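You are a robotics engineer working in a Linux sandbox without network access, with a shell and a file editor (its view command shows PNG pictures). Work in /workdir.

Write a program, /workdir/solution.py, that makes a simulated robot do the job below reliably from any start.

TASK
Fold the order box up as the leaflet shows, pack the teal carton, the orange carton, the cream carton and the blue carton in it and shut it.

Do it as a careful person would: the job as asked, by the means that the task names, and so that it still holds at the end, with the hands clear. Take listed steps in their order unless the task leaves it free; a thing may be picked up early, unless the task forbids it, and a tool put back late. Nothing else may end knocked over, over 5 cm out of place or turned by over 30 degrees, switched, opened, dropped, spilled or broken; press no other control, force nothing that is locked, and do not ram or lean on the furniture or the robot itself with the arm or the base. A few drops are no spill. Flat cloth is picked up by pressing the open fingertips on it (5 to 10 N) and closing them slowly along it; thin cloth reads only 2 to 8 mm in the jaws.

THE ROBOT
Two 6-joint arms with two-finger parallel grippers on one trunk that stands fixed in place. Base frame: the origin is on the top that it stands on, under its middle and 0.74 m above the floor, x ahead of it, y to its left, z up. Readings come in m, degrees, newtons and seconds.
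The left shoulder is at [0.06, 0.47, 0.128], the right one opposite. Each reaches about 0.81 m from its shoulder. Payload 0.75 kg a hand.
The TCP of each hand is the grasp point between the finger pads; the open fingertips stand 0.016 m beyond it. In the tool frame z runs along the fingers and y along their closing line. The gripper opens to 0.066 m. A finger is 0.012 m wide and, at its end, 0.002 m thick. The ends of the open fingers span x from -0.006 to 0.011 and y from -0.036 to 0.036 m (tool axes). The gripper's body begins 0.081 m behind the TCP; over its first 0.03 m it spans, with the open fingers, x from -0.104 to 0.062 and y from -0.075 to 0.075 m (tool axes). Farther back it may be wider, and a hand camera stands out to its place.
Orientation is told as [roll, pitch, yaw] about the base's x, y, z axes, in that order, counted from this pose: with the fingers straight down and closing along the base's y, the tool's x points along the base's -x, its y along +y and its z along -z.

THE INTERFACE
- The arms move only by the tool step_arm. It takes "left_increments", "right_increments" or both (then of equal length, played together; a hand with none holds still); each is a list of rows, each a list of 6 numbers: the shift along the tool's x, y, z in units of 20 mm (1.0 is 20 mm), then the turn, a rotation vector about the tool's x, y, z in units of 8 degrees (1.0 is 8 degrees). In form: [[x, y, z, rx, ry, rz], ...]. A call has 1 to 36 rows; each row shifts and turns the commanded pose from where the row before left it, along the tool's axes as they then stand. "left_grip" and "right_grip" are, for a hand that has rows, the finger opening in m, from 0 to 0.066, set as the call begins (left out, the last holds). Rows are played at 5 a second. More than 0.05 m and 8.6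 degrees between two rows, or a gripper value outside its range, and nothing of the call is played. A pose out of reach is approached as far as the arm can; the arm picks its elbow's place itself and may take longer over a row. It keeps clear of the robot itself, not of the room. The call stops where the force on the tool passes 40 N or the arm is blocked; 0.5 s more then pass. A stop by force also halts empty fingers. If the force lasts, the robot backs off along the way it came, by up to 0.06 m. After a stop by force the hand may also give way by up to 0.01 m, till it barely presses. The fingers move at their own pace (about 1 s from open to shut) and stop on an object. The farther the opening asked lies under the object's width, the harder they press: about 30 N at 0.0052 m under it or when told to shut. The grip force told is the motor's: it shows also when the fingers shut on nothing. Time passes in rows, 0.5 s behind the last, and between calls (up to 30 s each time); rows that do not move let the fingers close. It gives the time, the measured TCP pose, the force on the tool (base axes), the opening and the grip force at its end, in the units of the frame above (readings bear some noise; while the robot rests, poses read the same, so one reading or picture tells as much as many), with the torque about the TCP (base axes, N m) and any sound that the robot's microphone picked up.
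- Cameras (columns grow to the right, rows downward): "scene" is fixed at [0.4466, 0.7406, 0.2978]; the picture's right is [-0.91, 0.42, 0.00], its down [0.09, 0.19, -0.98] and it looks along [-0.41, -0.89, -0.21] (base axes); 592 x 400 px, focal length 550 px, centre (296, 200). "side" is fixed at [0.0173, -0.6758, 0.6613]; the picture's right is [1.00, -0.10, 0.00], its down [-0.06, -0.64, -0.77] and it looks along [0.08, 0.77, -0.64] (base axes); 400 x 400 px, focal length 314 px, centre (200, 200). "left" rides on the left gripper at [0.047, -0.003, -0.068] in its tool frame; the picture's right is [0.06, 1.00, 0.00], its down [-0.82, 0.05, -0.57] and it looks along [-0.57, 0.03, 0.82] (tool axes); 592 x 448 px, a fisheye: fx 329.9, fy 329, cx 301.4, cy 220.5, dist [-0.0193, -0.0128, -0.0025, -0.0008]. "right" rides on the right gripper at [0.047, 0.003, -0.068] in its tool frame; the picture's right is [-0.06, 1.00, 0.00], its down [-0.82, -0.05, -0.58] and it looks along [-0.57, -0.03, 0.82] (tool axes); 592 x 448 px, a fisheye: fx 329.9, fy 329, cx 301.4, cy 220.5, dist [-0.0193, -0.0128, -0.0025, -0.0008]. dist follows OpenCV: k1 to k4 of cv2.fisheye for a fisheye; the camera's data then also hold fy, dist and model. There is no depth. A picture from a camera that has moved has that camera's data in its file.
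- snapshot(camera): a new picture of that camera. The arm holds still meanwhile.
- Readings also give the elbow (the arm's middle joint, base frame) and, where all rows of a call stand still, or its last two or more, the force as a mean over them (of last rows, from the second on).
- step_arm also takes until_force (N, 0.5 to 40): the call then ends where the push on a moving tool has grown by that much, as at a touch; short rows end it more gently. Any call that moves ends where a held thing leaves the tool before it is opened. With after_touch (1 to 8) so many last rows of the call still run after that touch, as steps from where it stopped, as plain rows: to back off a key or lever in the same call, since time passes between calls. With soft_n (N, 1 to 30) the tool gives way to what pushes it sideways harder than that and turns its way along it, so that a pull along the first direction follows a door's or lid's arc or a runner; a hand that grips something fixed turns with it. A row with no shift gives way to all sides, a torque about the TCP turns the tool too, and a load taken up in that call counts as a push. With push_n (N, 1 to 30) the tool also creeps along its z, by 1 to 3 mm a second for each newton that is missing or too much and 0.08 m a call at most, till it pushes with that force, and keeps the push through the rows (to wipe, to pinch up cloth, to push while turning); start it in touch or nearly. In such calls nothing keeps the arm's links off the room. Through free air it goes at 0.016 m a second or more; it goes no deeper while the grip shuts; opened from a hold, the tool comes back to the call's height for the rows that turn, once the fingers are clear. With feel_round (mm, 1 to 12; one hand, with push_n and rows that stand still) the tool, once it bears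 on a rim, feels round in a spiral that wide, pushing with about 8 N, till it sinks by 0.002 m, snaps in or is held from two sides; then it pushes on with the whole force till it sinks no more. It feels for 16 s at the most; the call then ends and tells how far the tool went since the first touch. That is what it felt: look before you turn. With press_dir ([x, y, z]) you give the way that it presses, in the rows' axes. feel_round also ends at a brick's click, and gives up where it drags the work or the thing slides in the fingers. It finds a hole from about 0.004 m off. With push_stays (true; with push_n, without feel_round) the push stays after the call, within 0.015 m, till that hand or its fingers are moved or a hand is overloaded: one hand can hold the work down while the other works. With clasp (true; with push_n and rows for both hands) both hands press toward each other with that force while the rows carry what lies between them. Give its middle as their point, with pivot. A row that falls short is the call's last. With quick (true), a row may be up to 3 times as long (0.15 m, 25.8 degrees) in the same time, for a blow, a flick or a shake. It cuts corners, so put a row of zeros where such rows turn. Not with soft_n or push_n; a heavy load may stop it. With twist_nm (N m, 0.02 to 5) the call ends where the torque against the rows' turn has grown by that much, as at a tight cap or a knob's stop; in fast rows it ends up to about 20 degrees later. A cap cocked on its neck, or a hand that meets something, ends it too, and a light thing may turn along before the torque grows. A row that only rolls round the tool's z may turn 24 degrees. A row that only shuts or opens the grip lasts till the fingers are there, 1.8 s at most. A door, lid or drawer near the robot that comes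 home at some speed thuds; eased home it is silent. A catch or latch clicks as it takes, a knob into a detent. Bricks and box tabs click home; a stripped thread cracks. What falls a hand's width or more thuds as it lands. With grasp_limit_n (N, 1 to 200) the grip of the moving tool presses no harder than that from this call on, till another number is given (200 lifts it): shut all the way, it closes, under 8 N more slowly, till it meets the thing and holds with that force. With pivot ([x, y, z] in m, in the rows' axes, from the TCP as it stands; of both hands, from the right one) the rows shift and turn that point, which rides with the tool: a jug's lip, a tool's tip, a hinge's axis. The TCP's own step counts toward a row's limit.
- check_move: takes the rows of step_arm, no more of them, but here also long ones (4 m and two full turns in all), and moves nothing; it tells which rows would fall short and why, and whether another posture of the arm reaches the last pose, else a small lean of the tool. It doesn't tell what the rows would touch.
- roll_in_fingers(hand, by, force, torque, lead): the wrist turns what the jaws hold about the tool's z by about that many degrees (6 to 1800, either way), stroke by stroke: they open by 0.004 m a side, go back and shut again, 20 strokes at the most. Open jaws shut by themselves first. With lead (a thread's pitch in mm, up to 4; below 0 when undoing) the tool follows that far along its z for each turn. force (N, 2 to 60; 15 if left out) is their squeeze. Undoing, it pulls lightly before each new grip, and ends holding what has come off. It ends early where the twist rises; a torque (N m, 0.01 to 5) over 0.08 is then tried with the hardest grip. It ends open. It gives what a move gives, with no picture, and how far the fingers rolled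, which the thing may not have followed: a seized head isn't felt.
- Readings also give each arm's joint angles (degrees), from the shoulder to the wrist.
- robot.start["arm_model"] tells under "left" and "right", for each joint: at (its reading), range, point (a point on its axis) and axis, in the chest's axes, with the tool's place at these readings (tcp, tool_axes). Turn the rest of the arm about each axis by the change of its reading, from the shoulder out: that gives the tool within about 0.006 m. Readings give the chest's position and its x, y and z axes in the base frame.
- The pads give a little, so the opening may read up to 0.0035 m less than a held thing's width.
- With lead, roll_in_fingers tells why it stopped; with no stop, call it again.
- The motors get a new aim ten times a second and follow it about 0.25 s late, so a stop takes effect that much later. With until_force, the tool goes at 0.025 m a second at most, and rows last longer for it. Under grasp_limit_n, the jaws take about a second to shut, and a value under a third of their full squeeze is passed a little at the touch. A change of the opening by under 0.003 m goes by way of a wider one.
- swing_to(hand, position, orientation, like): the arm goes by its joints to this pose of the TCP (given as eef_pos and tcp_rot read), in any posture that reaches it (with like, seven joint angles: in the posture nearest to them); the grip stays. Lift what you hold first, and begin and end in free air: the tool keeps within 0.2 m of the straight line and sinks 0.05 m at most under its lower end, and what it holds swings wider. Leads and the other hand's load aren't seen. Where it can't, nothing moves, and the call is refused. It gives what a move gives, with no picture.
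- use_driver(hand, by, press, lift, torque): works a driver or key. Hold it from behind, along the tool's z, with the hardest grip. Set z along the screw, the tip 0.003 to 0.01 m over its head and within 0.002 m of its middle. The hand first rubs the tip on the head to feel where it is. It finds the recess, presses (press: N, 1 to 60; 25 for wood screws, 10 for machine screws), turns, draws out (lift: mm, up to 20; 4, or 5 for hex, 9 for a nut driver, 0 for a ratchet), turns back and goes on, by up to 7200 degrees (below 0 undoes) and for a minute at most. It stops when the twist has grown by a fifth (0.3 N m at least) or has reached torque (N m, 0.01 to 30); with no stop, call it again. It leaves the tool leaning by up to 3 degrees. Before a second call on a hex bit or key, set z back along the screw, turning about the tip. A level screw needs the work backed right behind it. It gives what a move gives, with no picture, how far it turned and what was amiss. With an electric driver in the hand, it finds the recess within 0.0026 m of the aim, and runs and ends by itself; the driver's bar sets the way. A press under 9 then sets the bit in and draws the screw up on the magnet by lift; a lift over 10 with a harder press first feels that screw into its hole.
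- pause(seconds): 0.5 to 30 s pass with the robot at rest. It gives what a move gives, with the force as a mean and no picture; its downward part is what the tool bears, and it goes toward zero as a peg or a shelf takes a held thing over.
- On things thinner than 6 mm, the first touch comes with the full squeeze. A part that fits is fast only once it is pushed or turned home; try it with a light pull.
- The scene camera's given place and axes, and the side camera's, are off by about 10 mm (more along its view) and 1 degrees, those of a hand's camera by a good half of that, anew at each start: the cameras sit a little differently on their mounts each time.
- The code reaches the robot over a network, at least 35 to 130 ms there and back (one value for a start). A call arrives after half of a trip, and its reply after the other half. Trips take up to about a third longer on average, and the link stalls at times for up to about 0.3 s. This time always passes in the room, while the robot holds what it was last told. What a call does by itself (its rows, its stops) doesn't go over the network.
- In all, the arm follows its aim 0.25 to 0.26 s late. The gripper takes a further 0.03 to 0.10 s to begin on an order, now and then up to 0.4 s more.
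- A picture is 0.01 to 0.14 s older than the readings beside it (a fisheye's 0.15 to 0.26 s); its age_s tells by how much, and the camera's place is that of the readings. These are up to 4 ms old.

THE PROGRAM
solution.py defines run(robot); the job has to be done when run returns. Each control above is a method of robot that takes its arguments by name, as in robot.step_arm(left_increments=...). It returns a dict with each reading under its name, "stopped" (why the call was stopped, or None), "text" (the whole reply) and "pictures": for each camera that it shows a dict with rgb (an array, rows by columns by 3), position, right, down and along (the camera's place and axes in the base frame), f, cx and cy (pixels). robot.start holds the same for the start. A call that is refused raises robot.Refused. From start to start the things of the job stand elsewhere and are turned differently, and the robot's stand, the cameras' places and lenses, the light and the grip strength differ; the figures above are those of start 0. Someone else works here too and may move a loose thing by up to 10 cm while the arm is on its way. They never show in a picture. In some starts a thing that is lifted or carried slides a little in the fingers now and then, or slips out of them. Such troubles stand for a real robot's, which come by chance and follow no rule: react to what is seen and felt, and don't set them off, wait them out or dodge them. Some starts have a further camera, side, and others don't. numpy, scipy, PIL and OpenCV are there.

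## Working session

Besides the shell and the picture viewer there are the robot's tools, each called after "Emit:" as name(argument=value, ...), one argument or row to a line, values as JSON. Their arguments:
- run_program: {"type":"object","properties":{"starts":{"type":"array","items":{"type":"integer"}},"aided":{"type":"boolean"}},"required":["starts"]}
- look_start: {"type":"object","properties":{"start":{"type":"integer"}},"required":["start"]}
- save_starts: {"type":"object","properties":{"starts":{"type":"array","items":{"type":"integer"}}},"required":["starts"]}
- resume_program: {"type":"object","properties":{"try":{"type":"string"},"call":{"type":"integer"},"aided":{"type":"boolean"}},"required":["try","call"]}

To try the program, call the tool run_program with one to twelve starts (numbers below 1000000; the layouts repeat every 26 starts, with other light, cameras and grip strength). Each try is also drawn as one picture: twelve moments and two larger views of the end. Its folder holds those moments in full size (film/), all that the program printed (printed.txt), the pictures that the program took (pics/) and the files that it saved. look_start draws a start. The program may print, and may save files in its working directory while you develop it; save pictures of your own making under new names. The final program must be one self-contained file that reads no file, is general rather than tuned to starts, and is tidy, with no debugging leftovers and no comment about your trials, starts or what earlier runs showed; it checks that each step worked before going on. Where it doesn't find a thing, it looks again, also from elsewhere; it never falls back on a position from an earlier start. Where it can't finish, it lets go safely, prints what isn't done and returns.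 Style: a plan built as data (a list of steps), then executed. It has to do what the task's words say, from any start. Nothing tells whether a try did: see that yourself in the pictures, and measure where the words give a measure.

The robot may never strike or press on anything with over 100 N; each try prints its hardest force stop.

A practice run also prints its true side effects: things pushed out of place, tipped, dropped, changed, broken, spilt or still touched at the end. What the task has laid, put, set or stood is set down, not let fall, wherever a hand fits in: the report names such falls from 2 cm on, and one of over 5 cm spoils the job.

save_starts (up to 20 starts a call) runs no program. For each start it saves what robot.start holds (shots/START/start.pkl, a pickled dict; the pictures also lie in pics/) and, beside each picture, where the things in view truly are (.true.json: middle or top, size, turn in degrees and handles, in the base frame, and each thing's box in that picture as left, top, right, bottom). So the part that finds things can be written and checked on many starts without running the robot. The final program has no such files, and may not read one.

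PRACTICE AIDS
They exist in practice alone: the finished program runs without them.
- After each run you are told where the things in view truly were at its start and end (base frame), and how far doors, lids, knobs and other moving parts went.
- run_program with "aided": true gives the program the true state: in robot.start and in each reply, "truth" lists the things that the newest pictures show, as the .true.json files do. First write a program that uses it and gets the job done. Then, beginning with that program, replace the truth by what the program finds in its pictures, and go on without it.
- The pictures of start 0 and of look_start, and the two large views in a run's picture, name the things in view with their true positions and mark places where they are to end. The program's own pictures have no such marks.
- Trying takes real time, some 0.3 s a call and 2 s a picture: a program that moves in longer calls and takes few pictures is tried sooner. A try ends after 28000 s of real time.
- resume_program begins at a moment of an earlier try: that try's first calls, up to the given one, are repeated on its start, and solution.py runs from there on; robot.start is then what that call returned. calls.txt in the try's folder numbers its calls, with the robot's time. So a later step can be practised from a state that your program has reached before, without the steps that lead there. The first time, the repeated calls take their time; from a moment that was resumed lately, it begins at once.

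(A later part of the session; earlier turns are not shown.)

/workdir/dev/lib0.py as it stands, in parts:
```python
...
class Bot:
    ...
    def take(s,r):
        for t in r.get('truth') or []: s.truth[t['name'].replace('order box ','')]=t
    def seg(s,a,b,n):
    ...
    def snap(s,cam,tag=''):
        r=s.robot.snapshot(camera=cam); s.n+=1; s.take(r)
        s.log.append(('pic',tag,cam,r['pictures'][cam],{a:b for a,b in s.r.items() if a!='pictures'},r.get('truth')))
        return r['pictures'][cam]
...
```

```bash
cd /workdir
cat > dev/p1_base.py <<'E'
import numpy as np
import cv2
from scipy.ndimage import gaussian_filter, map_coordinates
from scipy.optimize import least_squares
from scipy.spatial.transform import Rotation

HANDS = ("left", "right")
DOWN = np.diag([-1.0, 1.0, -1.0])
UP = np.array([0.0, 0.0, 1.0])
TIP = np.array([0.0038, 0.0, 0.016])  # middle of the fingertips, in the tool frame
OPEN = 0.066


class Trouble(Exception):
    """A step that cannot be finished."""


# ---------------------------------------------------------------- geometry

def turn(axis, angle):
    """Rotation matrix about a unit axis; the angle is in radians."""
    x, y, z = axis
    c, s = np.cos(angle), np.sin(angle)
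    d = 1 - c
    return np.array([[c + x * x * d, x * y * d - z * s, x * z * d + y * s],
                     [x * y * d + z * s, c + y * y * d, y * z * d - x * s],
                     [x * z * d - y * s, y * z * d + x * s, c + z * z * d]])


def rot_x(degrees):
    return turn((1, 0, 0), np.radians(degrees))


def rot_y(degrees):
    return turn((0, 1, 0), np.radians(degrees))


def rot_z(degrees):
    return turn((0, 0, 1), np.radians(degrees))


def exp_rot(vector):
    angle = np.sqrt(vector @ vector)
    return turn(vector / angle, angle) if angle > 1e-12 else np.eye(3)


def log_rot(matrix):
    skew = np.array([matrix[2, 1] - matrix[1, 2], matrix[0, 2] - matrix[2, 0], matrix[1, 0] - matrix[0, 1]]) / 2
    sine, cosine = np.sqrt(skew @ skew), (np.trace(matrix) - 1) / 2
    if cosine < -0.9:
        return Rotation.from_matrix(matrix).as_rotvec()
    return skew * (np.arctan2(sine, cosine) / sine if sine > 1e-12 else 1.0)


def nearest_rotation(matrix):
    u, _, v = np.linalg.svd(matrix)
    return u @ v


def wrap(degrees, period=360.0):
    return (degrees + period / 2) % period - period / 2


def hand_rot(heading, lean=0.0, spin=0.0):
    """Tool axes: the fingers lean from straight down toward the heading, then spin about themselves."""
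    return rot_z(heading) @ rot_y(-lean) @ DOWN @ rot_z(spin)


class Pose:
    """A place p with axes R."""

    def __init__(self, p, R=np.eye(3)):
        self.p, self.R = np.asarray(p, float), R

    def __matmul__(self, other):
        if isinstance(other, Pose):
            return Pose(self.p + self.R @ other.p, self.R @ other.R)
        return np.asarray(other, float) @ self.R.T + self.p

    def inv(self):
        return Pose(-self.R.T @ self.p, self.R.T)

    def shifted(self, by):
        return Pose(self.p + by, self.R)

    def toward(self, other, part):
        return Pose(self.p + (other.p - self.p) * part, self.R @ exp_rot(log_rot(self.R.T @ other.R) * part))

    def gap(self, other):
        """Distance in m and angle in degrees."""
        return np.linalg.norm(other.p - self.p), np.degrees(np.linalg.norm(log_rot(self.R.T @ other.R)))

    @property
    def yaw(self):
        return np.degrees(np.arctan2(self.R[1, 0], self.R[0, 0]))


def on_table(x, y, yaw):
    return Pose([x, y, 0.0], rot_z(yaw))

E
cat > dev/p2_arm.py <<'E'

# ---------------------------------------------------------------- arms

JOINTS = [0, 1, 3, 4, 5, 6]  # the third reading is no joint


class Arm:
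    """One arm: its chain of joints, where it truly is for given readings, and how it trails its command."""

    def __init__(self, name, start):
        model, chest = start["arm_model"][name], np.array(start["chest position"])
        self.name = name
        self.at = np.radians(np.array(model["at"])[JOINTS])
        self.points = np.array(model["point"])[JOINTS] + chest
        self.axes = np.array(model["axis"])[JOINTS]
        self.axes /= np.linalg.norm(self.axes, axis=1)[:, None]
        self.limits = np.radians(np.array(model["range"])[JOINTS]) + np.radians([2.5, -2.5])
        self.rest = Pose(np.array(model["tcp"]) + chest, nearest_rotation(np.array(model["tool_axes"]).T))
        side = 1 if name == "left" else -1
        self.nominal_mount = Pose([0.047, -0.003 * side, -0.068], rot_z(90 - 3.4 * side) @ rot_x(-35.1))
        self.errors = np.zeros(len(ERROR_SPREAD))
        self.friction = np.radians([0.35, 0.55, 0.7, 0.8, 0.5, 0.6])
        self.sag = np.radians([0.0, 0.07, 0.09, 0.5, 0.3, 0.0])  # per N m
        self.trailing = []
        self.way = np.zeros(6)
        self.read(start)
        self.resync()

    def chain(self, q):
        """Tool pose, joint axes and joint points for joint angles q."""
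        R, t, axes, points = np.eye(3), np.zeros(3), np.empty((6, 3)), np.empty((6, 3))
        for i in range(6):
            axes[i], points[i] = R @ self.axes[i], R @ self.points[i] + t
            R = R @ turn(self.axes[i], q[i] - self.at[i])
            t = points[i] - R @ self.points[i]
        return Pose(t, R) @ self.rest, axes, points

    def weight_torque(self, q):
        """Rough torque of the arm's own weight about each joint."""
        tool, axes, points = self.chain(q)
        masses = [(1.0, (points[1] + points[2]) / 2, 1), (0.8, (points[2] + points[4]) / 2, 3),
                  (0.9, (points[4] + tool.p) / 2 - 0.01 * tool.R[:, 0], 5)]
        torque = np.zeros(6)
        for mass, centre, last in masses:
            lever = centre - points[:last + 1]
            torque[:last + 1] += 9.8 * mass * (lever[:, 0] * axes[:last + 1, 1] - lever[:, 1] * axes[:last + 1, 0])
        return torque

    def deviation(self, torque, way, errors):
        """How far the true joint angles lie from their readings: offset, flex and play."""
        loaded = np.tanh(torque / PLAY_TORQUE)
        return errors[:6] + errors[12:18] * torque + errors[18:24] * (loaded - way * (1 - loaded ** 2))

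    def mount(self, errors=None):
        errors = self.errors if errors is None else errors
        return Pose(self.nominal_mount.p + errors[6:9], exp_rot(errors[9:12]) @ self.nominal_mount.R)

    def true_tool(self, q, way):
        return self.chain(q + self.deviation(self.weight_torque(q), way, self.errors))[0]

    def solve(self, tool, q):
        """Joint angles near q that put the chain's tool at a pose, and what is left over."""
        q = q.copy()
        for _ in range(40):
            now, axes, points = self.chain(q)
            miss = np.r_[tool.p - now.p, 0.2 * log_rot(tool.R @ now.R.T)]
            if np.abs(miss).max() < 2e-6:
                break
            jac = np.vstack([np.cross(axes, now.p - points).T, 0.2 * axes.T])
            step = np.linalg.solve(jac.T @ jac + 1e-6 * np.eye(6), jac.T @ miss)
            q += step * min(1.0, 0.3 / np.abs(step).max())
        return q, np.linalg.norm(miss)

    def joints_for(self, tip, q, way):
        """Readings at which the fingertips truly stand at a pose."""
        off = self.deviation(self.weight_torque(q), way, self.errors)
        true, miss = self.solve(tip @ Pose(-TIP), q + off)
        q = true - self.deviation(self.weight_torque(true), way, self.errors)
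        if miss > 1e-3 or np.any(q < self.limits[:, 0]) or np.any(q > self.limits[:, 1]):
            raise Trouble(f"the {self.name} arm does not reach {np.round(tip.p, 3)} (joints {np.degrees(q).round()})")
        return q

    def read(self, reply):
        name = self.name
        self.reading = Pose(reply[name + "_eef_pos"],
                            Rotation.from_euler("xyz", reply[name + "_tcp_rot"], degrees=True).as_matrix() @ DOWN)
        self.q = self.solve(self.reading, np.radians(np.array(reply[name + "_joint angles"])[JOINTS]))[0]
        self.force = np.array(reply[name + "_wrist_force"])
        self.width = reply[name + "_grip_width"]
        self.squeeze = reply[name + "_grasp_force"]

    def resync(self):
        """Takes the measured pose as the commanded one."""
        self.command, self.q_command, self.q_goal = self.reading, self.q.copy(), self.q.copy()
        self.goal = self.tip

    @property
    def tip(self):
        return self.true_tool(self.q, self.way) @ Pose(TIP)

    @property
    def camera(self):
        return self.true_tool(self.q, self.way) @ self.mount()

    def commands_for(self, tips):
        """Joint commands that lead the fingertips through poses, ahead by the friction and the sag."""
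        q, way, anchor, plan = self.q_goal, self.way, self.q_goal, []
        for tip in tips:
            q = self.joints_for(tip, q, way)
            moved = np.abs(q - anchor) > np.radians(0.12)
            way, anchor = np.where(moved, np.sign(q - anchor), way), np.where(moved, q, anchor)
            plan.append((tip, q, way, q + self.friction * way - self.sag * self.weight_torque(q)))
        return plan

    def learn_trailing(self):
        """Refits friction and sag from how far the arm came to rest behind its command in free air."""
        self.trailing.append((self.way.copy(), self.weight_torque(self.q), self.q_command - self.q))
        way, torque, behind = (np.array(column) for column in zip(*self.trailing))
        for i in range(6):
            scale = 3.0 if i < 3 else 0.3
            rows = np.vstack([np.c_[way[:, i], -torque[:, i]], np.diag([1.0, scale])])
            self.friction[i], self.sag[i] = np.linalg.lstsq(
                rows, np.r_[behind[:, i], self.friction[i], self.sag[i] * scale], rcond=None)[0]


PLAY_TORQUE = np.array([0.3, 0.3, 0.3, 0.08, 0.1, 0.03])
ERROR_SPREAD = np.r_[np.radians([1.0, 1.0, 1.0, 2.0, 2.0, 2.0]), [0.005] * 3, np.radians([0.7] * 3),
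                     np.radians([0.01, 0.08, 0.15, 0.6, 0.5, 0.1]), np.radians([0.2, 0.05, 0.05, 0.3, 0.3, 0.3])]


class Rig:
    """Both arms, moved through true fingertip poses."""

    def __init__(self, robot):
        self.robot = robot
        self.arms = {name: Arm(name, robot.start) for name in HANDS}

    def take(self, reply):
        for arm in self.arms.values():
            arm.read(reply)
        return reply

    def move(self, paths, grip=None, pace=0.02, swing=6.0, wait=0, **options):
        """Leads each arm in paths through its list of poses, in step; returns False if the move was stopped."""
        tips = {arm: [] for arm in paths}
        last = {arm: arm.goal for arm in paths}
        for i in range(max(len(path) for path in paths.values())):
            aims = {arm: path[min(i, len(path) - 1)] for arm, path in paths.items()}
            gaps = np.array([last[arm].gap(aims[arm]) for arm in paths])
            count = max(1, int(np.ceil((gaps / [pace, swing]).max() - 1e-6)))
            for arm in paths:
                tips[arm] += [last[arm].toward(aims[arm], k / count) for k in range(1, count + 1)]
            last = aims
        plans = {arm: arm.commands_for(tips[arm] + [last[arm]] * wait) for arm in paths}
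        for first in range(0, len(next(iter(plans.values()))), 36):
            if not self.play({arm: plan[first:first + 36] for arm, plan in plans.items()}, grip or {}, options):
                return False
        return True

    def play(self, plans, grip, options):
        call = dict(options)
        for arm, plan in plans.items():
            rows = []
            for arm.goal, arm.q_goal, arm.way, arm.q_command in plan:
                aim = arm.chain(arm.q_command)[0]
                step = arm.command.inv() @ aim
                rows.append([float(x) for x in np.r_[step.p / 0.02, np.degrees(log_rot(step.R)) / 8]])
                arm.command = aim
            call[arm.name + "_increments"] = rows
            if arm in grip:
                call[arm.name + "_grip"] = float(grip[arm])
        reply = self.take(self.robot.step_arm(**call))
        if reply["stopped"] or "out of reach" in reply["text"]:
            for arm in plans:
                arm.resync()
            return False
        return True

    def picture(self, camera):
        return self.robot.snapshot(camera=camera)["pictures"][camera]

E
cat > dev/p3_box.py <<'E'

# ---------------------------------------------------------------- the box
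# Box frame: the origin lies under the middle of the floor, u (x) runs to the box's right, v (y) toward its lid.

CARD = 0.003
HALF_WIDTH, HALF_DEPTH, WALL = 0.0965, 0.0715, 0.048


def mirrored(half):
    return half + [(-u, v) for u, v in half[::-1]]


def make_panels():
    """name: (parent, point on the crease, axis that folds it up, outline counter-clockwise), lying flat, in m."""
    panels = {
        "floor": (None, (0, 0), (1, 0), mirrored([(96.5, -71.5), (96.5, 71.5)])),
        "front": ("floor", (0, -71.5), (-1, 0), mirrored([(97, -119.6), (97, -71.5)])),
        "top": ("front", (0, -119.6), (-1, 0), mirrored([(94.3, -126.6), (94.3, -119.6)])),
        "inner": ("top", (0, -126.6), (-1, 0), mirrored(
            [(37, -172.6), (38, -175.8), (69, -175.8), (70, -172.6), (90.8, -172.6), (94, -126.6)])),
        "back": ("floor", (0, 71.5), (1, 0), mirrored([(96.5, 71.5), (96.5, 119.6)])),
        "lid": ("back", (0, 119.6), (1, 0), mirrored([(92.2, 119.6), (92.2, 252.7)])),
        "flap": ("lid", (0, 252.7), (1, 0), mirrored([(86.8, 252.7), (75.5, 292.3)])),
    }
    right = {
        "side": ("floor", (96.5, 0), (0, -1), [(96.5, -68.3), (144.5, -68.3), (144.5, 68.3), (96.5, 68.3)]),
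        "front ear": ("side", (0, -68.3), (-1, 0),
                      [(99.8, -128.4), (132.5, -128.4), (142.6, -108.3), (142.6, -68.3), (99.8, -68.3)]),
        "back ear": ("side", (0, 68.3), (1, 0),
                     [(99.6, 68.3), (142.6, 68.3), (142.6, 104), (132.4, 123.8), (99.6, 123.8)]),
        "wing": ("lid", (92.2, 0), (0, -1),
                 [(92.2, 126), (100, 127.5), (108, 133), (120, 146), (132, 169.5), (132, 230), (92.2, 245.8)]),
    }
    for name, (parent, point, axis, outline) in right.items():
        for side, sign in (("right ", 1), ("left ", -1)):
            panels[side + name] = (side + parent if parent == "side" else parent, (point[0] * sign, point[1]),
                                   (axis[0], axis[1] * sign), [(u * sign, v) for u, v in outline[::sign]])
    return {name: (parent, np.r_[np.array(point) / 1000, CARD / 2], np.r_[axis, 0.0], np.array(outline) / 1000)
            for name, (parent, point, axis, outline) in panels.items()}


PANELS = make_panels()
SLOTS = [np.array([(a, -67), (a, -62.7), (b, -62.7), (b, -67)]) / 1000 for a, b in ((35.8, 71.5), (-71.5, -35.8))]


def panel_poses(angles):
    """Where each panel's flat outline goes when the creases stand at these angles (degrees; 0 if left out)."""
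    poses = {}
    for name, (parent, point, axis, _) in PANELS.items():
        R = turn(axis, np.radians(angles.get(name, 0.0)))
        poses[name] = (poses[parent] if parent else Pose([0, 0, 0])) @ Pose(point - R @ point, R)
    return poses


def cut_edges():
    """Points along the cut edges: panel number, place on the flat sheet, outward normal."""
    rows = []
    for number, (name, (parent, point, axis, outline)) in enumerate(PANELS.items()):
        creases = [(point, axis)] * bool(parent) + [(p, a) for up, p, a, _ in PANELS.values() if up == name]
        for ring in [outline] + (SLOTS if name == "floor" else []):
            for a, b in zip(ring, np.roll(ring, -1, axis=0)):
                length = np.linalg.norm(b - a)
                along = (b - a) / length
                if any(abs((a - p[:2]) @ [x[1], -x[0]]) + abs((b - p[:2]) @ [x[1], -x[0]]) < 1e-4 for p, x in creases):
                    continue
                rows += [(number, *(a + along * t), along[1], -along[0]) for t in np.arange(0.003, length - 0.002, 0.003)]
    rows = np.array(rows)
    return rows[:, 0].astype(int), rows[:, 1:3], rows[:, 3:5]


EDGE_PANEL, EDGE_PLACE, EDGE_NORMAL = cut_edges()

E
cat > dev/p4_vision.py <<'E'

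# ---------------------------------------------------------------- seeing

class View:
    """A picture of a hand camera, with the readings of its arm."""

    def __init__(self, picture, arm):
        self.arm, self.q, self.way, self.width = arm, arm.q.copy(), arm.way.copy(), arm.width
        self.torque = arm.weight_torque(self.q)
        self.rgb = np.asarray(picture["rgb"]).astype(np.float32)
        self.focal, self.centre = np.array([picture["f"], picture["fy"]]), np.array([picture["cx"], picture["cy"]])
        self.dist = np.asarray(picture["dist"], float)
        self.grey = gaussian_filter(self.rgb.mean(axis=2), 0.6)
        self.white = float(np.percentile(self.rgb.min(axis=2), 92))
        dark = gaussian_filter(self.rgb.max(axis=2), 1.0) < max(45.0, 0.36 * self.white)
        dark = cv2.morphologyEx(dark.astype(np.uint8), cv2.MORPH_OPEN, np.ones((15, 15), np.uint8))
        self.blocked = cv2.dilate(dark, np.ones((11, 11), np.uint8))  # by the fingers or the lens's rim

    def camera(self, errors=None):
        arm = self.arm
        errors = arm.errors if errors is None else errors
        return arm.chain(self.q + arm.deviation(self.torque, self.way, errors))[0] @ arm.mount(errors)

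    def pixels(self, points):
        """Pixels of points in the camera's frame."""
        off = np.hypot(points[..., 0], points[..., 1]) + 1e-12
        angle = np.arctan2(off, points[..., 2])
        square, k = np.minimum(angle, 1.2) ** 2, self.dist
        radius = angle * (1 + square * (k[0] + square * (k[1] + square * (k[2] + square * k[3]))))
        return self.centre + self.focal * points[..., :2] * (radius / off)[..., None]

    def rays(self, pixels):
        lens = np.array([[self.focal[0], 0, self.centre[0]], [0, self.focal[1], self.centre[1]], [0, 0, 1]])
        flat = cv2.fisheye.undistortPoints(np.asarray(pixels, float).reshape(-1, 1, 2), lens, self.dist).reshape(-1, 2)
        return np.c_[flat, np.ones(len(flat))]

    @staticmethod
    def sample(image, pixels, outside=np.nan, order=1):
        return map_coordinates(image, [pixels[..., 1], pixels[..., 0]], order=order, cval=outside)

    def from_above(self, grid):
        """Colours seen at the places of a grid in the base frame, and where there is a free view."""
        pixels = self.pixels(self.camera().inv() @ grid).astype(np.float32)
        colours = cv2.remap(self.rgb, pixels[..., 0], pixels[..., 1], cv2.INTER_LINEAR)
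        return colours, self.sample(self.blocked, pixels, outside=1, order=0) == 0


def finger_corners(view, side):
    """The two corners of one open fingertip (side -1: at the picture's left), in pixels."""
    light = gaussian_filter(view.rgb.max(axis=2), 0.7)
    roll = rot_z(3.4 if view.arm.name == "left" else -3.4)[:2, :2]
    shape = np.array([[60 * side, 26], [0, 0], [-4 * side, 29], [20 * side, 88]]) @ roll.T

    def along_edges(shape):
        rows = []
        for i in range(3):
            length = np.linalg.norm(shape[i + 1] - shape[i])
            way = (shape[i + 1] - shape[i]) / length
            rows += [(*(shape[i] + way * t), -side * way[1], side * way[0], i) for t in np.arange(5, length - 4, 2.0)]
        rows = np.array(rows)
        return rows[:, :2], rows[:, 2:4], rows[:, 4]

    points, normals, _ = along_edges(shape)
    shifts = np.stack(np.meshgrid(np.arange(-60, 61, 2) + 301 + side * 118, np.arange(96, 230, 2)), -1).reshape(-1, 1, 2)
    outer, inner = (np.log(view.sample(light, shifts + points + k * normals, 0) + 15) for k in (3, -3))
    score = np.minimum(outer - inner, 0.6).mean(axis=1)
    if score.max() < 0.45:
        return None
    shape = shape + shifts[score.argmax(), 0]
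    reach = np.arange(-6, 6.1, 0.25)
    for _ in range(2):
        points, normals, edge = along_edges(shape)
        profile = view.sample(light, points[:, None] + normals[:, None] * reach[:, None], 0)
        found = points + normals * reach[2:-2][(profile[:, 4:] - profile[:, :-4]).argmax(axis=1)][:, None]
        lines = [cv2.fitLine(found[edge == i].astype(np.float32), cv2.DIST_HUBER, 0.3, 0.01, 0.01).ravel() for i in range(3)]
        for i, (a, b) in enumerate(zip(lines, lines[1:]), 1):
            shape[i] = a[2:] + a[:2] * np.linalg.lstsq(np.array([a[:2], -b[:2]]).T, b[2:] - a[2:], rcond=None)[0][0]
        for i, line in ((0, lines[0]), (3, lines[2])):
            shape[i] = line[2:] + line[:2] * ((shape[i] - line[2:]) @ line[:2])
    return shape[1:3]


def fingertips_in_camera(view):
    """The middle of the open fingertips in the camera's frame, or None."""
    corners = [finger_corners(view, side) for side in (-1, 1)]
    if corners[0] is None or corners[1] is None:
        return None
    across, middles = view.arm.nominal_mount.R[1] * view.width, []
    for a, b in zip(view.rays(corners[0]), view.rays(corners[1])):
        depth = np.linalg.lstsq(np.array([-a, b]).T, across, rcond=None)[0]
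        middles.append((a * depth[0] + b * depth[1]) / 2)
    return np.mean(middles, axis=0) if abs(np.linalg.norm(middles[0] - middles[1]) - 0.0104) < 0.001 else None


def find_blank(views):
    """Rough pose of the flat blank: where its outline best covers what is white on the table."""
    cell = 0.004
    xs, ys = np.arange(-0.45, 0.75, cell), np.arange(-0.6, 0.6, cell)
    grid = np.stack([*np.meshgrid(xs, ys), np.full((len(ys), len(xs)), CARD)], -1)
    votes = np.zeros(grid.shape[:2], np.float32)
    for view in views:
        colours, free = view.from_above(grid)
        least = colours.min(axis=2)
        near = np.linalg.norm(grid - view.camera().p, axis=2) < 0.7
        white = np.percentile(least[free & near], 93)
        votes += (free & near) * np.where((least > 0.68 * white) & (least > 0.75 * colours.max(axis=2)), 1, -1)
    votes, best, half = np.clip(votes, -1, 1).astype(np.float32), (-np.inf, None), 82
    for yaw in np.arange(-180, 180, 3.0):
        mask = np.zeros((2 * half + 1,) * 2, np.uint8)
        for *_, outline in PANELS.values():
            cv2.fillPoly(mask, [np.round((outline @ rot_z(yaw)[:2, :2].T / cell + half) * 8).astype(np.int32)], 1, shift=3)
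        template = 2.0 * mask - cv2.dilate(mask, np.ones((13, 13), np.uint8))
        score = cv2.matchTemplate(votes, template.astype(np.float32), cv2.TM_CCORR) / np.abs(template).sum()
        row, column = np.unravel_index(score.argmax(), score.shape)
        if score.max() > best[0]:
            best = (score.max(), on_table(xs[column + half], ys[row + half], yaw))
    return best[1] if best[0] > 0.4 else None


def fit_flat(view, box, searches=(24, 14, 8, 4, 3)):
    """Pose of the camera in the frame of the flat blank and its information matrix; None if the edges do not fit."""
    points = np.c_[EDGE_PLACE, np.full(len(EDGE_PLACE), CARD)]
    outward = np.c_[EDGE_NORMAL, np.zeros(len(points))]
    along = np.cross(UP, outward)
    camera = box.inv() @ view.camera()
    for search in searches:
        seen = camera.inv()
        pixels = view.pixels(seen @ points)
        normal = (view.pixels(seen @ (points + along * 1e-4)) - pixels)[:, ::-1] * [1, -1]
        normal *= np.sign(((view.pixels(seen @ (points + outward * 1e-4)) - pixels) * normal).sum(axis=1))[:, None]
        normal /= np.linalg.norm(normal, axis=1)[:, None] + 1e-12
        reach = np.arange(-search - 1, search + 1.1, 0.25)
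        profile = view.sample(view.grey, pixels[:, None] + normal[:, None] * reach[:, None])
        drop = np.nan_to_num(profile[:, :-8] - profile[:, 8:])
        best = drop.argmax(axis=1)
        found = pixels + normal * reach[4:-4][best][:, None]
        free = view.sample(view.blocked, pixels, outside=1, order=0) == 0
        use = free & (view.sample(view.blocked, found, outside=1, order=0) == 0) & (drop.max(axis=1) > 0.08 * view.white)
        use &= (best > 0) & (best < drop.shape[1] - 1)
        if use.sum() < 60:
            return None

        def nudged(x):
            return Pose(camera.p + x[:3], exp_rot(x[3:]) @ camera.R)

        def misses(x):
            return np.r_[((view.pixels(nudged(x).inv() @ points[use]) - found[use]) * normal[use]).sum(axis=1),
                         x * search * [20, 20, 20, 5, 5, 5]]

        fit = least_squares(misses, np.zeros(6), loss="cauchy", f_scale=search * 0.15, x_scale=0.01, max_nfev=15)
        camera = nudged(fit.x)
    view.share = (np.abs(fit.fun[:-6]) < 0.8).sum() / free.sum()
    return (camera, fit.jac.T @ fit.jac) if view.share > 0.55 else None


def calibrate(arms, sightings, tips, boxes):
    """Fits the arms' errors and the poses of the blank to sightings: (view, number of the pose, camera, information)."""
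    count = len(ERROR_SPREAD)
    floor = np.diag(np.r_[[0.0005] * 3, np.radians([0.12] * 3)] ** 2)
    weights = [np.linalg.cholesky(np.linalg.inv(0.5 * np.linalg.inv(info) + floor)).T for *_, info in sightings]

    def unpack(x):
        errors = {arm: x[i * count:(i + 1) * count] * ERROR_SPREAD for i, arm in enumerate(arms)}
        moves = x[len(arms) * count:].reshape(-1, 3)
        return errors, [on_table(*(np.r_[box.p[:2], box.yaw] + move * [0.01, 0.01, 2])) for box, move in zip(boxes, moves)]

    def misses(x):
        errors, poses = unpack(x)
        rows = [x[:len(arms) * count]]
        for (view, number, camera, _), weight in zip(sightings, weights):
            model = poses[number].inv() @ view.camera(errors[view.arm])
            rows.append(weight @ np.r_[model.p - camera.p, log_rot(model.R @ camera.R.T)])
        rows += [(arm.mount(errors[arm]) @ tips[arm] - TIP - [0, 0, 0.0003]) / 0.0004 for arm in arms if arm in tips]
        return np.concatenate(rows)

    first = np.r_[np.concatenate([arm.errors / ERROR_SPREAD for arm in arms]), np.zeros(3 * len(boxes))]
    fit = least_squares(misses, first, loss="soft_l1", f_scale=2.0, max_nfev=8, diff_step=None)
    errors, poses = unpack(fit.x)
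    for arm in arms:
        arm.errors = errors[arm]
        arm.goal = arm.true_tool(arm.q_goal, arm.way) @ Pose(TIP)
    return poses, fit.fun[len(arms) * count:][:6 * len(sightings)].reshape(-1, 6)

E
cat > dev/devlib.py <<'E'
import glob,pickle,time,sys,os
for _f in sorted(glob.glob('/workdir/dev/p[0-9]*_*.py')): exec(compile(open(_f).read(),_f,'exec'))
np.set_printoptions(precision=2,suppress=True,linewidth=200)
class Spy:
    """wraps robot: counts calls, keeps truth"""
    def __init__(s,robot,n=0):
        s.robot=robot;s.start=robot.start;s.Refused=robot.Refused;s.n=n;s.truth={};s.take(robot.start);s.last=robot.start
    def take(s,r):
        s.fresh=set()
        for t in r.get('truth') or []: n=t['name'].replace('order box ','');s.truth[n]=t;s.fresh.add(n)
    def __getattr__(s,name):
        def f(**k):
            r=getattr(s.robot,name)(**k);s.n+=1
            if name!='check_move': s.take(r)
            if name not in('snapshot','check_move'): s.last=r
            x=[l for l in r['text'].split('\n') if not l.startswith(('left_','right_','t:','chest','left joints','right joints','stops so far','taken'))]
            if x and name!='check_move': print('  !!',s.n,x)
            return r
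        return f
    def box(s):
        t=s.truth['order box'];return on_table(t['centre'][0],t['centre'][1],t['yaw'])
    def ang(s):
        t=s.truth.get('order box')
        if not t: return ''
        return f"box {t['centre']} {t['yaw']} t{t['tilt']} "+' '.join(''.join(w[0] for w in n.split())+f"={t['now']:.0f}"+('' if n in s.fresh else '?') for n,t in s.truth.items() if abs(t.get('now',0))>.7)
def report(rig,tag,box=None):
    o=[]
    for a in rig.arms.values():
        B=(box or Pose([0,0,0])).inv()
        o.append(f"{a.name[0]} at{np.round((B@a.tip.p)*1e3).astype(int)} e{np.round(B.R@(a.tip.p-a.goal.p)*1e3,1)} F{np.round(B.R@a.force).astype(int)} w{a.width*1e3:.1f}")
    print(rig.robot.n,tag,' | '.join(o),rig.robot.ang())
def dump(rig,extra=None):
    pickle.dump(({n:a.__dict__ for n,a in rig.arms.items()},extra,rig.robot.truth),open(f'state{rig.robot.n}.pkl','wb'));print('STATE',rig.robot.n)
def load(robot,run,n):
    d,extra,truth=pickle.load(open(glob.glob(f'/workdir/runs/{run}*/state{n}.pkl')[0],'rb'))
    rig=Rig.__new__(Rig);rig.robot=Spy(robot,n);rig.robot.truth={**truth,**rig.robot.truth};rig.arms={}
    for k,v in d.items(): a=Arm.__new__(Arm);a.__dict__.update(v);rig.arms[k]=a
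    return rig,extra
E
cat > dev/mont.py <<'E'
import sys,glob,cv2,numpy as np
# mont.py run cols sel...   sel: python slice over non-start pictures
run=glob.glob(f'/workdir/runs/{sys.argv[1]}*')[0];cols=int(sys.argv[2]);f=[x for x in sorted(glob.glob(run+'/pics/*.png'),key=lambda x:int(x.split('/')[-1].split('_')[0])) if '/000_' not in x]
sel=sys.argv[3] if len(sys.argv)>3 else ':'
f=[f[int(i)] for i in sel.split(',')] if ':' not in sel else eval(f'f[{sel}]')
sc=float(sys.argv[4]) if len(sys.argv)>4 else 1
g=[]
for x in f:
    im=cv2.imread(x)
    if 'left' in x.split('/')[-1] or 'right' in x.split('/')[-1]: im=im[::-1,::-1]
    c=np.zeros((448,592,3),np.uint8);c[:im.shape[0],:im.shape[1]]=im;c=cv2.resize(c,None,fx=sc,fy=sc,interpolation=cv2.INTER_AREA if sc<1 else cv2.INTER_CUBIC);cv2.putText(c,x.split('/')[-1][:-4],(5,15),0,.5,(0,255,255));g.append(c)
while len(g)%cols: g.append(g[0]*0)
cv2.imwrite('/workdir/tmp/a.png',np.vstack([np.hstack(g[i:i+cols]) for i in range(0,len(g),cols)]));print(len(f))
E
cat > dev/survey0.py <<'E'
def survey(rig):
    L,R=rig.arms['left'],rig.arms['right'];arms=[L,R]
    t=time.process_time()
    rig.move({L:[Pose([.2,.25,.22],hand_rot(-90))],R:[Pose([.2,-.25,.22],hand_rot(90))]},pace=.03)
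    views=[View(rig.picture(a.name),a) for a in arms]
    for a in arms:a.learn_trailing()
    box=find_blank(views);print('blank',box.p*1e3,box.yaw,rig.robot.ang(),time.process_time()-t)
    S=[];tips={a:[] for a in arms}
    def add(v):
        f=fit_flat(v,box);tp=fingertips_in_camera(v)
        if tp is not None: tips[v.arm].append(tp)
        if f: S.append((v,0,*f))
        else: print('no fit',getattr(v,'share',0))
    for v in views: add(v)
    cal=lambda:calibrate(arms,S,{a:np.median(tips[a],0) for a in arms if tips[a]},[box])
    (box,),res=cal()
    for (u,v,z,hd,ln,sp) in [(.15,.05,.1,0,0,0),(.17,.03,.06,0,30,0),(.16,.04,.1,0,30,70),(.15,0,.1,0,0,-50),(.16,.08,.1,0,30,-70),(.15,.1,.12,0,-10,40)]:
        P={}
        for a in arms:
            s=np.sign((box.inv()@a.points[0])[0]);P[a]=[box@Pose([s*u,v,z],hand_rot(90+90*s+hd*s,ln,sp*s))]
        rig.move(P,pace=.03);report(rig,'cal',box)
        for a in arms: a.learn_trailing();add(View(rig.picture(a.name),a))
    (box,),res=cal()
    print('blank',box.p*1e3,box.yaw,np.abs(res).max(1),np.array([s[0].share for s in S]),time.process_time()-t)
    for a in arms: print(np.degrees(a.errors[:6]),a.errors[6:9]*1e3,np.degrees(a.errors[9:]),'\n fr',np.degrees(a.friction),np.degrees(a.sag),np.std(tips[a],0)*1e3)
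    return box
E
cat > solution.py <<'E'
import sys; sys.path.insert(0,'/workdir/dev')
import devlib; from devlib import *
exec(open('/workdir/dev/survey0.py').read())
def run(robot):
    rig=Rig(Spy(robot));box=survey(rig);dump(rig,box)
E
```

```text
(no output)
```

Emit:
run_program(
  starts=[2,0],
  aided=true,
)

```text
start 2: the program ran to its end; ended at 26 s after 21 calls; force stops 0; side effects: none; picture: runs/006_start2/film.png
truly, at the start (base frame, m): order box middle [0.154, 0.023, 0.002], turned -84.0 degrees; teal carton middle [0.082, -0.196, 0.014], turned -92.0 degrees; order box inside top [0.156, 0.023, 0.003], turned -84.0 degrees; orange carton middle [0.075, -0.276, 0.013], turned -98.0 degrees; cream carton middle [0.175, -0.204, 0.013], turned -98.0 degrees; blue carton middle [0.168, -0.284, 0.014], turned -92.0 degrees; order box left lid wing middle [0.33, 0.153, 0.002], turned to 0.0 degrees (shut 90.0, open 0.0); picking tray middle [0.126, -0.24, 0.006], turned -95.0 degrees; order box left back ear middle [0.236, 0.153, 0.002], turned to 0.0 degrees (shut 90.0, open 0.0); order box right lid wing middle [0.355, -0.066, 0.002], turned to 0.0 degrees (shut 90.0, open 0.0); order box right back ear middle [0.262, -0.087, 0.002], turned to 0.0 degrees (shut 90.0, open 0.0)
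truly, at the end (base frame, m): order box middle [0.154, 0.023, 0.002], turned -84.0 degrees; teal carton middle [0.082, -0.196, 0.014], turned -92.0 degrees; order box inside top [0.156, 0.023, 0.003], turned -84.0 degrees; orange carton middle [0.075, -0.276, 0.013], turned -98.0 degrees; cream carton middle [0.175, -0.204, 0.013], turned -98.0 degrees; blue carton middle [0.168, -0.284, 0.014], turned -92.0 degrees; order box right back ear middle [0.262, -0.087, 0.002], turned to 0.0 degrees (shut 90.0, open 0.0); order box left back ear middle [0.236, 0.153, 0.002], turned to 0.0 degrees (shut 90.0, open 0.0); order box right lid wing middle [0.355, -0.066, 0.002], turned to 0.0 degrees (shut 90.0, open 0.0); order box left lid wing middle [0.33, 0.153, 0.002], turned to 0.0 degrees (shut 90.0, open 0.0); order box right side middle [0.168, -0.097, 0.002], turned to 0.0 degrees (shut 90.0, open 0.0); order box left side middle [0.141, 0.143, 0.002], turned to 0.0 degrees (shut 90.0, open 0.0); order box back wall middle [0.25, 0.033, 0.002], turned to -0.0 degrees (shut 90.0, open 0.0); order box lid middle [0.34, 0.043, 0.002], turned to 0.0 degrees (shut 90.0, open 0.0); picking tray middle [0.126, -0.24, 0.006], turned -95.0 degrees; order box right front ear middle [0.071, -0.108, 0.002], turned to -0.0 degrees (shut 90.0, open 0.0)
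truly, parts that move: order box left lid wing turns from 90 (shut) to 0 (open) degrees: 0 at the start, 0 to 0 on the way, 0 at the end; order box left back ear turns from 90 (shut) to 0 (open) degrees: 0 at the start, 0 to 0 on the way, 0 at the end; order box right lid wing turns from 90 (shut) to 0 (open) degrees: 0 at the start, 0 to 0 on the way, 0 at the end; order box right back ear turns from 90 (shut) to 0 (open) degrees: 0 at the start, 0 to 0 on the way, 0 at the end; order box left side turns from 90 (shut) to 0 (open) degrees: 0 at the start, 0 to 0 on the way, 0 at the end; order box right side turns from 90 (shut) to 0 (open) degrees: 0 at the start, 0 to 0 on the way, 0 at the end; order box right front ear turns from 90 (shut) to 0 (open) degrees: -0 at the start, -0 to -0 on the way, -0 at the end; order box left front ear turns from 90 (shut) to 0 (open) degrees: -0 at the start, -0 to -0 on the way, -0 at the end
blank [150.  32.   0.] -87.0 box [0.154, 0.023, 0.002] -84.0 t0  0.432225231
4 cal l at[-154   56   98] e[-3.6  6.3 -1.9] F[0 1 4] w65.9 | r at[148  55 101] e[-1.5  4.6  1.4] F[ 6 -4 -1] w65.9 box [0.154, 0.023, 0.002] -84.0 t0 
7 cal l at[-172   30   60] e[-2.  -0.2  0. ] F[8 2 0] w65.9 | r at[168  32  63] e[-2.4  2.4  2.8] F[-7  5 -1] w65.9 box [0.154, 0.023, 0.002] -84.0 t0 
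10 cal l at[-158   39  102] e[ 2.4 -0.6  2.4] F[-1  0 -5] w65.9 | r at[163  40  97] e[ 2.9  0.4 -3.2] F[-1  1 -6] w65.9 box [0.154, 0.023, 0.002] -84.0 t0 
13 cal l at[-149    1   98] e[ 0.7  0.9 -1.7] F[-7  0 -3] w65.9 | r at[153   3  99] e[ 2.7  3.1 -1.4] F[ 1 -1  0] w65.9 box [0.154, 0.023, 0.002] -84.0 t0 
16 cal l at[-158   77  100] e[ 2.  -2.9 -0.3] F[7 3 1] w65.9 | r at[157  79 103] e[-3.5 -1.1  3.5] F[-1  0  4] w65.9 box [0.154, 0.023, 0.002] -84.0 t0 
19 cal l at[-152  107  122] e[-1.8  6.5  2.3] F[-9 -3 -3] w65.9 | r at[151 102 121] e[1.  2.2 0.5] F[ 9 -6 -2] w65.9 box [0.154, 0.023, 0.002] -84.0 t0 
blank [156.24  20.47   0.  ] -83.76649626696131 [1.72 0.92 0.98 0.81 1.15 0.83 0.39 0.8  0.71 1.65 1.15 0.83 0.9  0.54] [0.95 0.99 0.97 0.96 0.88 0.95 0.99 1.   0.9  0.92 0.89 0.9  0.98 0.96] 3.2798804620000004
[-0.37  0.2  -0.1   1.28 -0.65  0.66] [-6.48  1.13  0.95] [-0.19  0.86 -0.09 -0.   -0.03  0.02 -0.09 -0.15 -0.    0.02  0.   -0.    0.06  0.02  0.11] 
 fr [ 0.23  0.33  0.58 -0.08  0.19  0.63] [ 0.    0.06  0.1   8.38 -0.51  0.87] [0.05 0.18 0.13]
[ 0.94 -0.37  0.29 -2.13 -1.57 -1.18] [0.61 1.47 3.08] [ 0.38  0.04 -0.15  0.    0.01  0.05 -0.05 -0.05  0.   -0.   -0.    0.    0.01 -0.01 -0.06] 
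 fr [0.25 0.53 0.39 0.27 0.26 0.61] [ 0.    0.1   0.04  5.52 -1.51  1.1 ] [0.01 0.04 0.02]
STATE 21

start 0: the program ran to its end; ended at 27 s after 21 calls; force stops 0; side effects: none; picture: runs/006_start0/film.png
truly, at the start (base frame, m): order box middle [0.152, -0.13, 0.002], turned 92.0 degrees; teal carton middle [0.178, 0.16, 0.014], turned 96.0 degrees; order box inside top [0.15, -0.13, 0.003], turned 92.0 degrees; orange carton middle [0.174, 0.24, 0.013], turned 90.0 degrees; cream carton middle [0.085, 0.155, 0.013], turned 90.0 degrees; blue carton middle [0.081, 0.235, 0.014], turned 96.0 degrees; order box right front ear middle [0.245, -0.005, 0.002], turned to -0.0 degrees (shut 90.0, open 0.0); order box inner wall middle [0.302, -0.124, 0.002], turned to -0.0 degrees (shut 90.0, open 0.0); order box wall top middle [0.275, -0.125, 0.002], turned to -0.0 degrees (shut 90.0, open 0.0); order box front wall middle [0.248, -0.126, 0.002], turned to -0.0 degrees (shut 90.0, open 0.0); order box right side middle [0.147, -0.009, 0.002], turned to 0.0 degrees (shut 90.0, open 0.0); order box left front ear middle [0.254, -0.246, 0.002], turned to -0.0 degrees (shut 90.0, open 0.0); picking tray middle [0.128, 0.198, 0.006], turned 93.0 degrees; order box right back ear middle [0.052, -0.013, 0.002], turned to 0.0 degrees (shut 90.0, open 0.0); order box left side middle [0.157, -0.25, 0.002], turned to 0.0 degrees (shut 90.0, open 0.0); order box back wall middle [0.056, -0.134, 0.002], turned to -0.0 degrees (shut 90.0, open 0.0)
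truly, at the end (base frame, m): order box middle [0.152, -0.13, 0.002], turned 92.0 degrees; teal carton middle [0.178, 0.16, 0.014], turned 96.0 degrees; order box inside top [0.15, -0.13, 0.003], turned 92.0 degrees; orange carton middle [0.174, 0.24, 0.013], turned 90.0 degrees; cream carton middle [0.085, 0.155, 0.013], turned 90.0 degrees; blue carton middle [0.081, 0.235, 0.014], turned 96.0 degrees; order box right back ear middle [0.052, -0.013, 0.002], turned to 0.0 degrees (shut 90.0, open 0.0); order box left back ear middle [0.062, -0.254, 0.002], turned to 0.0 degrees (shut 90.0, open 0.0); order box left lid wing middle [-0.032, -0.248, 0.002], turned to 0.0 degrees (shut 90.0, open 0.0); order box right lid wing middle [-0.041, -0.028, 0.002], turned to 0.0 degrees (shut 90.0, open 0.0); order box right side middle [0.147, -0.009, 0.002], turned to 0.0 degrees (shut 90.0, open 0.0); order box left side middle [0.157, -0.25, 0.002], turned to 0.0 degrees (shut 90.0, open 0.0); order box back wall middle [0.056, -0.134, 0.002], turned to -0.0 degrees (shut 90.0, open 0.0); order box lid middle [-0.034, -0.138, 0.002], turned to -0.0 degrees (shut 90.0, open 0.0); order box right front ear middle [0.245, -0.005, 0.002], turned to -0.0 degrees (shut 90.0, open 0.0); picking tray middle [0.128, 0.198, 0.006], turned 93.0 degrees
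truly, parts that move: order box right front ear turns from 90 (shut) to 0 (open) degrees: -0 at the start, -0 to -0 on the way, -0 at the end; order box inner wall turns from 90 (shut) to 0 (open) degrees: -0 at the start, -0 to -0 on the way, -0 at the end; order box wall top turns from 90 (shut) to 0 (open) degrees: -0 at the start, -0 to -0 on the way, -0 at the end; order box front wall turns from 90 (shut) to 0 (open) degrees: -0 at the start, -0 to -0 on the way, -0 at the end; order box right side turns from 90 (shut) to 0 (open) degrees: 0 at the start, 0 to 0 on the way, 0 at the end; order box left front ear turns from 90 (shut) to 0 (open) degrees: -0 at the start, -0 to -0 on the way, -0 at the end; order box right back ear turns from 90 (shut) to 0 (open) degrees: 0 at the start, 0 to 0 on the way, 0 at the end; order box left side turns from 90 (shut) to 0 (open) degrees: 0 at the start, 0 to 0 on the way, 0 at the end
blank [ 154. -136.    0.] 93.0 box [0.152, -0.13, 0.002] 92.0 t0  0.42466340899999994
4 cal l at[150  45 100] e[ 0.3 -5.2 -0.1] F[12  0 -2] w66.0 | r at[-146   48  101] e[ 3.7 -2.4  1.4] F[ 5 -3  1] w66.0 box [0.152, -0.13, 0.002] 92.0 t0 
7 cal l at[171  27  58] e[ 0.8 -3.2 -2.1] F[-9  0 -2] w66.0 | r at[-167   27   64] e[ 2.7 -3.1  4.1] F[ 3 -3  3] w66.0 box [0.152, -0.13, 0.002] 92.0 t0 
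10 cal l at[158  37 101] e[-2.2 -3.1  1.3] F[ 1 -1 -5] w66.0 | r at[-159   40  102] e[1.2 0.3 1.8] F[ 0  1 -5] w66.0 box [0.152, -0.13, 0.002] 92.0 t0 
13 cal l at[150  -4 100] e[-0.4 -4.2  0.2] F[12  2 -3] w66.0 | r at[-148   -3  105] e[ 1.5 -2.7  5.3] F[-5  2 -2] w66.0 box [0.152, -0.13, 0.002] 92.0 t0 
16 cal l at[160  79  98] e[ 0.1 -1.4 -2.4] F[-10  -1   0] w66.0 | r at[-162   79   98] e[-2.  -1.3 -1.6] F[ 2 -4  4] w66.0 box [0.152, -0.13, 0.002] 92.0 t0 
19 cal l at[149  98 120] e[-1.  -2.1  0.1] F[15 -1 -3] w66.0 | r at[-148   99  122] e[ 2.4 -1.4  2.1] F[-6  0 -3] w66.0 box [0.152, -0.13, 0.002] 92.0 t0 
blank [ 154.92 -129.42    0.  ] 92.59855465320385 [2.65 1.16 0.79 0.5  2.64 1.23 4.22 0.46 1.57 1.2  1.71 0.75 2.14 0.42] [0.84 0.97 0.96 0.84 0.8  0.82 0.91 0.94 0.94 0.94 0.95 0.86 0.91 0.89] 3.323535457
[-0.92 -0.14  0.45  1.06 -0.2   1.12] [-3.28  0.2   4.48] [-0.83 -0.32 -0.13  0.    0.03  0.03 -0.18  0.36 -0.    0.03 -0.    0.    0.05 -0.03  0.03] 
 fr [ 0.29  0.51  0.53 -0.12  0.07  0.38] [0.   0.09 0.   2.03 1.02 0.74] [0.01 0.03 0.03]
[ 0.27 -0.28 -0.09  0.47 -1.21 -0.41] [-3.73 -2.25  0.2 ] [-0.39  0.4  -0.03 -0.    0.02 -0.02 -0.   -0.04 -0.   -0.01  0.01 -0.   -0.05  0.06 -0.03] 
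 fr [ 0.31 -0.15  0.45 -0.12  0.34  0.12] [ 0.   -0.21  0.18 -1.37 -2.58 -0.23] [0.02 0.02 0.05]
STATE 21
```

```bash
cd /workdir; cat > solution.py <<'E'
import sys; sys.path.insert(0,'/workdir/dev')
import devlib; from devlib import *
def run(robot):
    rig,box=load(robot,'006_start2',21);L,R=rig.arms['left'],rig.arms['right']
    for a in(L,R): a.friction*=0;a.sag*=0
    rng=np.random.default_rng(1);log=[]
    for (u,z,ln) in((.16,.08,10),(.11,.1,0)):
        P={L:box@Pose([-u-.04,.05,z],hand_rot(0,ln)),R:box@Pose([u,.05,z],hand_rot(180,ln))}
        rig.move({a:[p] for a,p in P.items()})
        for i in range(22):
            sc=[.02,.004][i%3==2]
            rig.move({a:[Pose((p.p if i%3!=2 else a.goal.p)+rng.uniform(-1,1,3)*sc,exp_rot(rng.uniform(-1,1,3)*sc*4)@(p.R if i%3!=2 else a.goal.R))] for a,p in P.items()},pace=.006,swing=2)
            log.append({a.name:(a.q_command.copy(),a.q.copy(),a.weight_torque(a.q),a.force) for a in(L,R)})
            if i%10==9:
                rig.take(robot.pause(seconds=3));log.append({a.name:(a.q_command.copy(),a.q.copy(),a.weight_torque(a.q),a.force) for a in(L,R)})
    pickle.dump(log,open('log.pkl','wb'))
E
```

```text
(no output)
```

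Emit:
resume_program(
  try="006_start2",
  call=21,
)

```text
start 2: the program ran to its end; ended at 108 s after 50 calls; force stops 0; side effects: none; picture: runs/007_start2/film.png
truly, at the start (base frame, m): order box middle [0.154, 0.023, 0.002], turned -84.0 degrees; teal carton middle [0.082, -0.196, 0.014], turned -92.0 degrees; order box inside top [0.156, 0.023, 0.003], turned -84.0 degrees; orange carton middle [0.075, -0.276, 0.013], turned -98.0 degrees; cream carton middle [0.175, -0.204, 0.013], turned -98.0 degrees; blue carton middle [0.168, -0.284, 0.014], turned -92.0 degrees; order box left lid wing middle [0.33, 0.153, 0.002], turned to 0.0 degrees (shut 90.0, open 0.0); picking tray middle [0.126, -0.24, 0.006], turned -95.0 degrees; order box left back ear middle [0.236, 0.153, 0.002], turned to 0.0 degrees (shut 90.0, open 0.0); order box right lid wing middle [0.355, -0.066, 0.002], turned to 0.0 degrees (shut 90.0, open 0.0); order box right back ear middle [0.262, -0.087, 0.002], turned to 0.0 degrees (shut 90.0, open 0.0)
truly, at the end (base frame, m): order box middle [0.154, 0.023, 0.002], turned -84.0 degrees; teal carton middle [0.082, -0.196, 0.014], turned -92.0 degrees; order box inside top [0.156, 0.023, 0.003], turned -84.0 degrees; orange carton middle [0.075, -0.276, 0.013], turned -98.0 degrees; cream carton middle [0.175, -0.204, 0.013], turned -98.0 degrees; blue carton middle [0.168, -0.284, 0.014], turned -92.0 degrees; order box right side middle [0.168, -0.097, 0.002], turned to 0.0 degrees (shut 90.0, open 0.0); order box left back ear middle [0.236, 0.153, 0.002], turned to 0.0 degrees (shut 90.0, open 0.0); order box right back ear middle [0.262, -0.087, 0.002], turned to 0.0 degrees (shut 90.0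, open 0.0); order box left side middle [0.141, 0.143, 0.002], turned to 0.0 degrees (shut 90.0, open 0.0); order box back wall middle [0.25, 0.033, 0.002], turned to -0.0 degrees (shut 90.0, open 0.0); order box left lid wing middle [0.33, 0.153, 0.002], turned to 0.0 degrees (shut 90.0, open 0.0); order box right front ear middle [0.071, -0.108, 0.002], turned to -0.0 degrees (shut 90.0, open 0.0); order box right lid wing middle [0.355, -0.066, 0.002], turned to 0.0 degrees (shut 90.0, open 0.0); order box left front ear middle [0.044, 0.132, 0.002], turned to -0.0 degrees (shut 90.0, open 0.0); order box front wall middle [0.059, 0.012, 0.002], turned to -0.0 degrees (shut 90.0, open 0.0)
truly, parts that move: order box left lid wing turns from 90 (shut) to 0 (open) degrees: 0 at the start, 0 to 0 on the way, 0 at the end; order box left back ear turns from 90 (shut) to 0 (open) degrees: 0 at the start, 0 to 0 on the way, 0 at the end; order box right lid wing turns from 90 (shut) to 0 (open) degrees: 0 at the start, 0 to 0 on the way, 0 at the end; order box right back ear turns from 90 (shut) to 0 (open) degrees: 0 at the start, 0 to 0 on the way, 0 at the end; order box left side turns from 90 (shut) to 0 (open) degrees: 0 at the start, 0 to 0 on the way, 0 at the end; order box right side turns from 90 (shut) to 0 (open) degrees: 0 at the start, 0 to 0 on the way, 0 at the end; order box right front ear turns from 90 (shut) to 0 (open) degrees: -0 at the start, -0 to -0 on the way, -0 at the end; order box left front ear turns from 90 (shut) to 0 (open) degrees: -0 at the start, -0 to -0 on the way, -0 at the end
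```

```bash
cd /workdir; cat > dev/plot.py <<'E'
import cv2,numpy as np
def panel(series,w=290,h=220,title='',lines=False):
    im=np.full((h,w,3),255,np.uint8);X=np.concatenate([s[0] for s in series]);Y=np.concatenate([s[1] for s in series])
    x0,x1,y0,y1=X.min(),X.max()+1e-9,Y.min(),Y.max()+1e-9
    f=lambda x,y:(int(10+(x-x0)/(x1-x0)*(w-20)),int(h-10-(y-y0)/(y1-y0)*(h-30)))
    cv2.line(im,f(x0,0),f(x1,0),(200,200,200));cv2.line(im,f(0,y0),f(0,y1),(200,200,200))
    for s,c in zip(series,[(0,0,255),(255,0,0),(0,150,0),(0,0,0)]):
        for x,y in zip(*s):cv2.circle(im,f(x,y),2,c,-1)
        if lines: cv2.polylines(im,[np.array([f(x,y) for x,y in zip(*s)])],False,c)
    cv2.putText(im,f'{title} x{x0:.1f}..{x1:.1f} y{y0:.2f}..{y1:.2f}',(2,12),0,.4,(0,0,0));cv2.rectangle(im,(0,0),(w-1,h-1),(0,0,0));return im
E
cat > tmp/a.py <<'E'
import sys,pickle; sys.path.insert(0,'dev')
from plot import *
log=pickle.load(open('runs/007_start2/log.pkl','rb'))
rows=[]
for h in('left','right'):
    c=np.degrees([l[h][0] for l in log]);q=np.degrees([l[h][1] for l in log]);e=(c-q)[1:];d=np.clip(np.diff(q,axis=0),-3,3)
    rows.append(np.hstack([panel([(d[:23,j],e[:23,j]),(d[24:,j],e[24:,j])],title=f'{h}{j}') for j in range(6)]))
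    print(np.round(np.array([l[h][2] for l in log])[[5,30]],2), np.round(np.diff(q,axis=0)[[9,20,33,44]],2))
cv2.imwrite('tmp/a.png',np.vstack(rows))
E
python3 tmp/a.py
```

```text
[[ 0.    2.8   3.62  0.02  0.19 -0.01]
 [ 0.    5.14  3.58  0.06  0.02 -0.01]] [[-0.11  0.11  0.15  0.01 -0.03 -0.04]
 [-0.04  0.02  0.08  0.1   0.02 -0.11]
 [ 0.01 -0.07  0.1  -0.   -0.03  0.01]
 [ 0.17  0.19 -0.36 -0.05  0.26 -0.12]]
[[ 0.    4.76  3.65 -0.2   0.16  0.01]
 [ 0.    6.43  3.65 -0.05  0.04  0.  ]] [[-0.02 -0.07  0.09  0.   -0.02 -0.03]
 [-0.06  0.05 -0.12  0.15  0.05 -0.04]
 [-0.05 -0.01 -0.05  0.18 -0.17 -0.22]
 [-0.01  0.07 -0.14 -0.08  0.03  0.11]]
```

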